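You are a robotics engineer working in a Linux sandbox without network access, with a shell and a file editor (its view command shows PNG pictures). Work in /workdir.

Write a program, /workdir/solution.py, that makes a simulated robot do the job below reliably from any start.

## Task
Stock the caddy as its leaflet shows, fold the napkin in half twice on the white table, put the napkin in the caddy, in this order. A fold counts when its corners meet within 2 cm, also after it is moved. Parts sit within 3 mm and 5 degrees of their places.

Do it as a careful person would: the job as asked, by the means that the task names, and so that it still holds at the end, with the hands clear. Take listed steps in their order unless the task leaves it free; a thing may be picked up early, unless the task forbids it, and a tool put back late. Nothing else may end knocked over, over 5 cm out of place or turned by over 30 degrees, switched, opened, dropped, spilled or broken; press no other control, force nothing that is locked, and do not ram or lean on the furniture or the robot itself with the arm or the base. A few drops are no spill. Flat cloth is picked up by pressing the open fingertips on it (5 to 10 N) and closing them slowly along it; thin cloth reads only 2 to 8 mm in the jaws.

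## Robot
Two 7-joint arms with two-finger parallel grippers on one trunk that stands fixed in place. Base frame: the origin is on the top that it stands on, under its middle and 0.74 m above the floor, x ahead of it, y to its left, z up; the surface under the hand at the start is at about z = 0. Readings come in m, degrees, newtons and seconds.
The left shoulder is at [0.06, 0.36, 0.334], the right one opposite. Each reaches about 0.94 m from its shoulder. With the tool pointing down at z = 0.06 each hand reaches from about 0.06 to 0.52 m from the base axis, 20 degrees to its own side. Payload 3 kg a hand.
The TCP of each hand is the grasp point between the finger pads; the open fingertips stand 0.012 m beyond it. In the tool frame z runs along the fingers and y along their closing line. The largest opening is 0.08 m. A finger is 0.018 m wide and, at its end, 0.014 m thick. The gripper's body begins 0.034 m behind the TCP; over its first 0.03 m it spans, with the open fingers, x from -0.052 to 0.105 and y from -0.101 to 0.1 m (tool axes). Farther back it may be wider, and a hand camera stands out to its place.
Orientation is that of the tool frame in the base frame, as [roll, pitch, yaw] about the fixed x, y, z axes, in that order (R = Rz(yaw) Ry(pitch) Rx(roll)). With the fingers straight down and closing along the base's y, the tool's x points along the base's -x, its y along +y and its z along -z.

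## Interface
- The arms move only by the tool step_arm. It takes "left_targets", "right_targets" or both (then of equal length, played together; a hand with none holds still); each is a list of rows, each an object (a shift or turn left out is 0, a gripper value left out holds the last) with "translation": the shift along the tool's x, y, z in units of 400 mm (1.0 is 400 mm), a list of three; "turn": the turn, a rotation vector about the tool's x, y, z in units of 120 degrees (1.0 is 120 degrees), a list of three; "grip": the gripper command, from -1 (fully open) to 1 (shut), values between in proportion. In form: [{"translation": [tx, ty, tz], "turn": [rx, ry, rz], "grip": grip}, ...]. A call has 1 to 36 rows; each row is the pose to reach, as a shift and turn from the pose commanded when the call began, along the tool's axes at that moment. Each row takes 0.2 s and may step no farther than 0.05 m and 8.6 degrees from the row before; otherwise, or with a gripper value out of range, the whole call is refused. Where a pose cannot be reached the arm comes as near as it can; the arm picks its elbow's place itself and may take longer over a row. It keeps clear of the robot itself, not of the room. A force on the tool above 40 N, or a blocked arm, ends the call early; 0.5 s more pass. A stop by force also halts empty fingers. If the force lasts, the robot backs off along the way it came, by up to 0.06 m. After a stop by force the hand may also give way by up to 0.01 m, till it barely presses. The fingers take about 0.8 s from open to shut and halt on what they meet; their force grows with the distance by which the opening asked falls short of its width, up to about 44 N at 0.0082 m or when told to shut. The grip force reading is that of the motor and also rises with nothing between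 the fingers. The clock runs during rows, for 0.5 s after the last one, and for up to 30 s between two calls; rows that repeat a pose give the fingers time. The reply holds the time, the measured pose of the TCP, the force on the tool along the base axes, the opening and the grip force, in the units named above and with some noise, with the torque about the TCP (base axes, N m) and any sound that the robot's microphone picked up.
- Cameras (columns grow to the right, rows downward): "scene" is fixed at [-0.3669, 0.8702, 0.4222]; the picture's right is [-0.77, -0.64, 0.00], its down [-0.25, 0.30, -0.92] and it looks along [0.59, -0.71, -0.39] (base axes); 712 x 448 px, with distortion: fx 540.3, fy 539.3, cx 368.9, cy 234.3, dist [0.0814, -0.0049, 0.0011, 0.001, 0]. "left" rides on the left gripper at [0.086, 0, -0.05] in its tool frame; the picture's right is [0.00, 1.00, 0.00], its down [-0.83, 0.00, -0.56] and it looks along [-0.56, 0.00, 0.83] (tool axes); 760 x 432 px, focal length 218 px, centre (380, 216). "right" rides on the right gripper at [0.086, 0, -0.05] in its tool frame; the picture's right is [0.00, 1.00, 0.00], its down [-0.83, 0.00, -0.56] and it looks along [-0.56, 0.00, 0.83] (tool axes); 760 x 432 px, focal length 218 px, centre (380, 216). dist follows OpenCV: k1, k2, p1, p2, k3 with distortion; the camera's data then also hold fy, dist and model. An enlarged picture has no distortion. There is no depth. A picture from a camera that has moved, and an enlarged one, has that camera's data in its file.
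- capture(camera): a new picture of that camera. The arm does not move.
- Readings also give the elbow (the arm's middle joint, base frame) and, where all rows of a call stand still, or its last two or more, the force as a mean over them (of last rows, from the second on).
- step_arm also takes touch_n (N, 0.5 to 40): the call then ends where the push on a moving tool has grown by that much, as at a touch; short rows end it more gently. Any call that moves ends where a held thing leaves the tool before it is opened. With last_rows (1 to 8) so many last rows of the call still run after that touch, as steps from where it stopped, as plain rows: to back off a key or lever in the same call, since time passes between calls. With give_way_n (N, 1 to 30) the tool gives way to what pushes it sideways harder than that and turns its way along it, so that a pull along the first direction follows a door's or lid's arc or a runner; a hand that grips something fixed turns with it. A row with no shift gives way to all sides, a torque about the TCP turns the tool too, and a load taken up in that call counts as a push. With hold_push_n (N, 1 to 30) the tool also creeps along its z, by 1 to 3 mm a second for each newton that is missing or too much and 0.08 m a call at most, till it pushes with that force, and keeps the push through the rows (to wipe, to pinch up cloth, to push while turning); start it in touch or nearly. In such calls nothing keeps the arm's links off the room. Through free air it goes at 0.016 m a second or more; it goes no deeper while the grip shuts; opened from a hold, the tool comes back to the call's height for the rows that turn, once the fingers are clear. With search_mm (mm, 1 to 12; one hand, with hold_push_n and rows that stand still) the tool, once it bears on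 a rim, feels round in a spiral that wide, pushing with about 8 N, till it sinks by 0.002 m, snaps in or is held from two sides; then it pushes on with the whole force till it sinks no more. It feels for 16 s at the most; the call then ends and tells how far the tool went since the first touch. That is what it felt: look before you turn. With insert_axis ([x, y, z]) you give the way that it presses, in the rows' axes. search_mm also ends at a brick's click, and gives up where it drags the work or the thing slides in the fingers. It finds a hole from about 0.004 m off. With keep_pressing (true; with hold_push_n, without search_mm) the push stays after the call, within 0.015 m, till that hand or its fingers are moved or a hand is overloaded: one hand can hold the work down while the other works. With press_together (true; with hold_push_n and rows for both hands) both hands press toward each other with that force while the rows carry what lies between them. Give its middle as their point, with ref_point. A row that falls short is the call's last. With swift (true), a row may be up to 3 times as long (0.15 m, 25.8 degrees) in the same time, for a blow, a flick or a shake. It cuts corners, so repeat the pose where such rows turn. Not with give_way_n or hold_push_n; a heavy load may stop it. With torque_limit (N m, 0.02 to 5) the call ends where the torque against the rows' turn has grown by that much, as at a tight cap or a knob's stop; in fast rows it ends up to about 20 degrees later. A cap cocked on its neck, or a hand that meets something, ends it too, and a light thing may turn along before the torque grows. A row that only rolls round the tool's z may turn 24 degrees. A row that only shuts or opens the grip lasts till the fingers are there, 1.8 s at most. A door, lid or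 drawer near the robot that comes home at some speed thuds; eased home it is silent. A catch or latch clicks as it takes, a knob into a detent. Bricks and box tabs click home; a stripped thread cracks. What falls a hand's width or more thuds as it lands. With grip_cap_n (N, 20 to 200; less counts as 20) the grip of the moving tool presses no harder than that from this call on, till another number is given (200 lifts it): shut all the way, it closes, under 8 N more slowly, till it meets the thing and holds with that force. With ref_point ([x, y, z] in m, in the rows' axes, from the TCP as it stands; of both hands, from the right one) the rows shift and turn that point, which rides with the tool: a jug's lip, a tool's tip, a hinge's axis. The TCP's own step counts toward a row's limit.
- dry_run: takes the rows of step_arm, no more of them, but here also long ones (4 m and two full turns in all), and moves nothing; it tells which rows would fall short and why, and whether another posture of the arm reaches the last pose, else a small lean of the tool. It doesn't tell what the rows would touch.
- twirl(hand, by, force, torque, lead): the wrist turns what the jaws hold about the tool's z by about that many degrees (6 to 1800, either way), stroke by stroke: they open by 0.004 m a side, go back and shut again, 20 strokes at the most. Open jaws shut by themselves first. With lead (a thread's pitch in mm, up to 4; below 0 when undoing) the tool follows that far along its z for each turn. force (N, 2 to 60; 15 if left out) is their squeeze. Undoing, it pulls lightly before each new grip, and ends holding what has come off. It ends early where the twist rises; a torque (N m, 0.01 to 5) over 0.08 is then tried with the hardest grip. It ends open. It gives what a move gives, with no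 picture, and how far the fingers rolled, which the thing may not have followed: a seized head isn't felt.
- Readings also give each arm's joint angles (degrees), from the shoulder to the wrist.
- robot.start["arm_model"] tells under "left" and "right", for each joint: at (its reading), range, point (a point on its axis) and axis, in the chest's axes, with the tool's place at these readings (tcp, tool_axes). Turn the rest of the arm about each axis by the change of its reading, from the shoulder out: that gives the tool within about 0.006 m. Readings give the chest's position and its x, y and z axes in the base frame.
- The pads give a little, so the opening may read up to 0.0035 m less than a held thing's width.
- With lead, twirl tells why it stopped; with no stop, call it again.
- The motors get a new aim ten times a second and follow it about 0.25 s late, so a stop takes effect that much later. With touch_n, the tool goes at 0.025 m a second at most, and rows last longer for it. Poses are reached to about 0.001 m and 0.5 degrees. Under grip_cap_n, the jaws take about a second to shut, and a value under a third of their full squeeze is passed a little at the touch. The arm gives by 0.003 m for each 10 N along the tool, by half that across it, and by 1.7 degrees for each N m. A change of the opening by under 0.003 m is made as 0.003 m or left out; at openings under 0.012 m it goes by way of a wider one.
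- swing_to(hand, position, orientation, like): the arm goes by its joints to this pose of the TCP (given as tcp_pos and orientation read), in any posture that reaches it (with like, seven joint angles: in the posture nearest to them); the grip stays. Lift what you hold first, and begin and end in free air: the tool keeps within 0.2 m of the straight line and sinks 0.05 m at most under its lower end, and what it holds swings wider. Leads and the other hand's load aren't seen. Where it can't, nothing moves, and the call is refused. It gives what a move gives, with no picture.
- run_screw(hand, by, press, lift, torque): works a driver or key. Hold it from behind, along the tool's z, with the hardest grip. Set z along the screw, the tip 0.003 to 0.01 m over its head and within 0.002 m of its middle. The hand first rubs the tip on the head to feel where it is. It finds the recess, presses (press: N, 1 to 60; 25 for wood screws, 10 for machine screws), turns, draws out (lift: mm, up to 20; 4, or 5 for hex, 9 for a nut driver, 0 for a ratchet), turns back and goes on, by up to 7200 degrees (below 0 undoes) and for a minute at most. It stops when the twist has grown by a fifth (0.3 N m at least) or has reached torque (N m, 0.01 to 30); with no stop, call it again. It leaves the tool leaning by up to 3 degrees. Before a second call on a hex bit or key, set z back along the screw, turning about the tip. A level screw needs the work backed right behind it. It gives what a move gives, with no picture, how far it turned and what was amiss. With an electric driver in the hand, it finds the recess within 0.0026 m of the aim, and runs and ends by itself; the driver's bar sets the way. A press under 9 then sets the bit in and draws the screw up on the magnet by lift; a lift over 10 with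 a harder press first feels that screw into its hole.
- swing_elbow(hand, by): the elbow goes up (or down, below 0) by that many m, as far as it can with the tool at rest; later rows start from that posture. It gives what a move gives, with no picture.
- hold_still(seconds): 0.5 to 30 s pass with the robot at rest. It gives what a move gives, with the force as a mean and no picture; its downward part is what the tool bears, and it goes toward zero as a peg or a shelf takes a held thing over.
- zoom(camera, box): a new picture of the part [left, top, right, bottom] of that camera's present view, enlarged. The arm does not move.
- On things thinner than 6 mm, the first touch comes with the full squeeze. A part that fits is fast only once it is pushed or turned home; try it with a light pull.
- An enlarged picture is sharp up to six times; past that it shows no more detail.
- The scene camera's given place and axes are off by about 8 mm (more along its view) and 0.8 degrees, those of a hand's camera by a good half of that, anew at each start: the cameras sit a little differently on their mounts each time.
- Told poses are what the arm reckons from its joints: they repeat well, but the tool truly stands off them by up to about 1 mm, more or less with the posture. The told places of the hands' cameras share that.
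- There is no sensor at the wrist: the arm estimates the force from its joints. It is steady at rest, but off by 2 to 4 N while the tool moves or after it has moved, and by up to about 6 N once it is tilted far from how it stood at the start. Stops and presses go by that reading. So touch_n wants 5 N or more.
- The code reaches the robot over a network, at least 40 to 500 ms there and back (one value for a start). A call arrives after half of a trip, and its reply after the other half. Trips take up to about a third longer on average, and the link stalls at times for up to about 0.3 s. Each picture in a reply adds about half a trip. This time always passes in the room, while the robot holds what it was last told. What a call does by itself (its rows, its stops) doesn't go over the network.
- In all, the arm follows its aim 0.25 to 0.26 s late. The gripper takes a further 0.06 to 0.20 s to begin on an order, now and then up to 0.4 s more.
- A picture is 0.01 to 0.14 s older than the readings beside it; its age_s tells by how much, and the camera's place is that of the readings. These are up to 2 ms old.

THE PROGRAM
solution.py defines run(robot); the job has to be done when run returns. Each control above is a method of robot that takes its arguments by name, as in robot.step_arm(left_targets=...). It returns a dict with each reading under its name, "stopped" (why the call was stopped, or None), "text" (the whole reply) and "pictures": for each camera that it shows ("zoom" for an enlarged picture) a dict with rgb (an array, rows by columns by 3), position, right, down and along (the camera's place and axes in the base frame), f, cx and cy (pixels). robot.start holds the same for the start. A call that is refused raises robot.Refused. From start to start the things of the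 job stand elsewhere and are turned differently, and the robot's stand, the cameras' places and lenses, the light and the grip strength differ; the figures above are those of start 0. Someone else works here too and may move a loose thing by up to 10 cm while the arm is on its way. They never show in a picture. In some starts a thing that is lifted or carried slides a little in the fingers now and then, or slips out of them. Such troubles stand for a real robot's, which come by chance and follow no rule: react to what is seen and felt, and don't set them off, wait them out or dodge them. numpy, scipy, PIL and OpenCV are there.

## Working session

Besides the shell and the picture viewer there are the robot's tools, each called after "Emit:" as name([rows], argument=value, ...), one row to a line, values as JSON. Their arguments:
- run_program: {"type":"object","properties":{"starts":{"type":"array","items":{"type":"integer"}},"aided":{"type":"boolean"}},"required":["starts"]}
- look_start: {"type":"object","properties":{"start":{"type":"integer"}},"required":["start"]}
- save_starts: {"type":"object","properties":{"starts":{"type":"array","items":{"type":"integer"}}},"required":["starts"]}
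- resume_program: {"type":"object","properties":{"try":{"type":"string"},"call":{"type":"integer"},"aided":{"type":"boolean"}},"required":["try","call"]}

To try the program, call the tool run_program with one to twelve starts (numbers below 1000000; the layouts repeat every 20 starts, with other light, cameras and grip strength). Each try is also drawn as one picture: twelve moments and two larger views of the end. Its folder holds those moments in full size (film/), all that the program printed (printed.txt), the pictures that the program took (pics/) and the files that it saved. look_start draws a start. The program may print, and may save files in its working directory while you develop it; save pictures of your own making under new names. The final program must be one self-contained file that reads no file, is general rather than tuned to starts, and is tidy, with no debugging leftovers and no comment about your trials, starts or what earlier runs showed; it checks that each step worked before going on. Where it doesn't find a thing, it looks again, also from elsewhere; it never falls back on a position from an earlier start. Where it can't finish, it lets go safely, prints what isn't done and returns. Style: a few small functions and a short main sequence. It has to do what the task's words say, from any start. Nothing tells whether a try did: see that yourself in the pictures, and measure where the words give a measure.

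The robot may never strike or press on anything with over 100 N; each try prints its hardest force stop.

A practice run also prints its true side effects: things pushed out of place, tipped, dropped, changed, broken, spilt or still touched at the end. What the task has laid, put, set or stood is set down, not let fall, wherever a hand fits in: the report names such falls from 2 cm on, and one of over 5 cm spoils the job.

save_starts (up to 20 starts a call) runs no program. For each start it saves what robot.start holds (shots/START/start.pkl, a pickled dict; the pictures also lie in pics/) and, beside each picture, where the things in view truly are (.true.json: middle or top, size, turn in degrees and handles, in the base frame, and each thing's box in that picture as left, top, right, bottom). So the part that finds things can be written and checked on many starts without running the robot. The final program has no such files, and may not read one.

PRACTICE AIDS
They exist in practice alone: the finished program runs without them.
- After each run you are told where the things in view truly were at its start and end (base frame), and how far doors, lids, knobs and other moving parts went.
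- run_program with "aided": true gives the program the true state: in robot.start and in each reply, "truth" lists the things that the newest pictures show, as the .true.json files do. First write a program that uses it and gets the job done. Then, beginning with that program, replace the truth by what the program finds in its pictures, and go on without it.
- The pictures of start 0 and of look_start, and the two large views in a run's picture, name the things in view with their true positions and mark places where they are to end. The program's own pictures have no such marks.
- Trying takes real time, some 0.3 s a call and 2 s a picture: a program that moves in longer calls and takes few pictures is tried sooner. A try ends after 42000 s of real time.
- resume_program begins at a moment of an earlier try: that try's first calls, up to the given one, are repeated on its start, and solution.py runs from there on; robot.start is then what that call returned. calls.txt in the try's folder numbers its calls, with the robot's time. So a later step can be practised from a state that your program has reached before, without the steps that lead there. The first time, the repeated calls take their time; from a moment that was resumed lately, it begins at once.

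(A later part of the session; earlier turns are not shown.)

```bash
cd /workdir; cmp solution.py final_r127.py && echo same; wc solution.py; ls; ls runs | tail -5
```

```text
same
 1459  8377 71119 solution.py
__pycache__
an.py
b1.py
b2.py
b3.py
b4.py
build.sh
c1.py
c2.py
c3.py
c4.py
c5.py
chk.py
cones.py
cs.sh
dry.py
ds.pkl
e.py
ed1.py
ed2.py
ed3.py
ed4.py
ev.sh
exp
final.sh
final_r118.py
final_r123.py
final_r127.py
fv.py
gaps.py
gapsd.py
gapsd2.py
gapsd3.py
jl.py
k1.py
k2.py
k3.py
k4.py
kin.py
leaf.py
lg.py
lg2.py
mnt.py
mnts.py
mont.py
names.py
nb.py
off.py
oh.py
oor.py
p.sh
pics
pr.sh
ps.py
pv.py
raw.py
rows.pkl
rs.sh
runs
rv.sh
sh.sh
shots
show.py
slips.py
solution.py
sq.py
src
src_bak_ctx11
src_bak_ctx14
src_bak_ctx15
src_bak_ctx16
src_bak_ctx17
src_bak_ctx18
src_bak_ctx19
src_bak_ctx21
src_bak_ctx22
src_bak_r112
src_bak_r116
src_bak_r118
src_bak_r123
src_bak_r127
st.py
start0
strain.py
sub.py
t1.py
t16.py
t17.py
t18.py
t19.py
t2.py
t20.py
t21.py
t22.py
t23.py
t24.py
t25.py
t26.py
t27.py
t3.py
tools_truth.py
u1.py
u10.py
u11.py
u12.py
u13.py
u14.py
u15.py
u16.py
u17.py
u18.py
u19.py
u2.py
u20.py
u21.py
u22.py
u23.py
u24.py
u25.py
u26.py
u27.py
u28.py
u3.py
u4.py
u5.py
u6.py
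u7.py
u8.py
u9.py
v1.py
v2.py
v2b.py
v3.py
v4.py
var.sh
view
viz.py
127_start146
127_start147
128_start148
128_start149
128_start150
```

```bash
cd /workdir; for s in 148 149 150; do echo "== $s"; ls runs/128_start$s; tail -n 6 runs/128_start$s/printed.txt; done; echo; python3 -m py_compile solution.py && echo compiles; grep -nEi "open\(|imwrite|\.save|pickle|truth|trial|debug|start [0-9]|todo" solution.py; echo ---; grep -nE "^(import|from) " solution.py; tail -n 45 solution.py; echo ---; cat v4.py
```

```text
== 148
calls.txt
film
film.png
pics
printed.txt
solution.py
Done: the caddy is stocked and the folded napkin lies in it.
== 149
calls.txt
film
film.png
pics
printed.txt
solution.py
Done: the caddy is stocked and the folded napkin lies in it.
== 150
calls.txt
film
film.png
pics
printed.txt
solution.py
Done: the caddy is stocked and the folded napkin lies in it.

compiles
---
2:from collections import namedtuple
3:from contextlib import suppress
4:from functools import cached_property
5:from itertools import product
7:import cv2
8:import numpy as np
9:from scipy import ndimage
10:from scipy.optimize import least_squares
11:from scipy.spatial.distance import cdist
12:from scipy.spatial.transform import Rotation
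        arms.grip(["right"], [max(arms.gap("right"), 0.04)])
        arms.move("right", right.height(max(right.z, 0.22)))
    stand_back(arms)


def bring_back(arms, caddy):
    """Gets the napkin onto the bench again. If it does not show there, it is looked for by the caddy."""
    arms.failed_spots.clear()
    withdraw(arms)
    with suppress(Trouble):
        if see_napkin(arms).outline[:, 1].min() > -0.38:
            return
    fetch(arms, caddy)


def serve_napkin(arms, caddy):
    for tries_left in range(9, -1, -1):
        try:
            red = fold_napkin(arms)
            caddy = survey(arms, [], caddy)[0]
            stow(arms, caddy)
            check_tray(arms, caddy, red)
            return caddy
        except Trouble:
            if not tries_left or arms.now["time_s"] > PATIENCE:
                raise
        with suppress(Trouble):
            bring_back(arms, caddy)


def run(robot):
    arms, undone = Arms(robot), "the caddy is not fully stocked, and the napkin is neither folded nor put in"
    try:
        arms.swing("left", ASIDE["left"])
        caddy = stock_caddy(arms)
        undone = "the napkin does not lie folded twice in the caddy"
        arms.move("right", arms.pose("right").height(0.22), gap=WIDEST)
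        caddy = serve_napkin(arms, caddy)
        undone = "the caddy is not fully stocked"
        check_stock(arms, caddy)
        print("Done: the caddy is stocked and the folded napkin lies in it.")
    except Trouble as trouble:
        with suppress(Trouble):
            withdraw(arms)
        print(f"Not done: {undone}, because {trouble}.")
---
"""v4.py run start... : all overview pictures of final-build runs"""
from v2b import *
run=sys.argv[1]; rows=[]
for s in sys.argv[2:]:
    T=[float(l.split()[1]) for l in open(f'runs/{run}_start{s}/calls.txt') if l.split()[-1]=='zoom']; fs=zooms(run,s); cells=[]
    for f,t in zip(fs,T):
        v=view(f); ov=abs(v.place[1]+0.21)<0.02 and abs(v.place[2]-0.376)<0.02; tr=abs(v.place[1]+0.5)<0.02 and abs(v.place[2]-0.336)<0.01
        if ov or tr:
            b=(S.Chart(v,S.BENCH,0.3,0.002,0.003) if ov else S.Chart(v,(0.328,-0.52),0.15,0.01,0.0015)).rgb[:200,:200,::-1].astype(np.uint8).copy()
            cv2.putText(b,f'{s} {t:.0f}',(3,16),0,0.5,(0,160,0),2); cells.append(b)
    while len(cells)%10: cells.append(0*cells[0])
    rows+=[np.hstack(cells[i:i+10]) for i in range(0,len(cells),10)]
cv2.imwrite('view/m.jpg',np.vstack(rows))
```

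View /workdir/runs/128_start150/film.png

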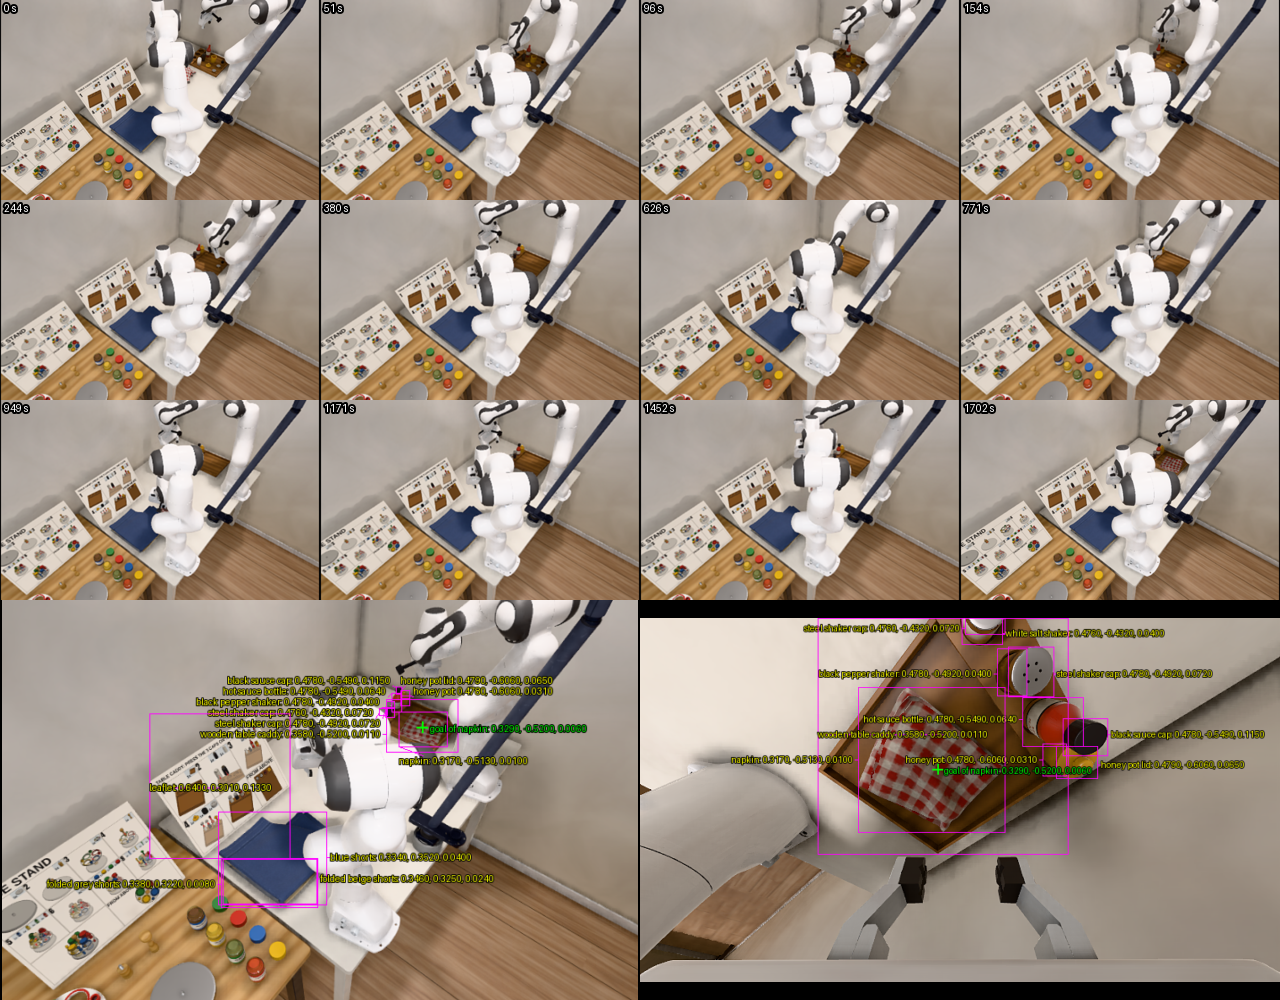

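```bash
cd /workdir; for s in 148 149 150; do cmp solution.py runs/128_start$s/solution.py && echo "same as tried on $s"; done
```

```text
same as tried on 148
same as tried on 149
same as tried on 150
```

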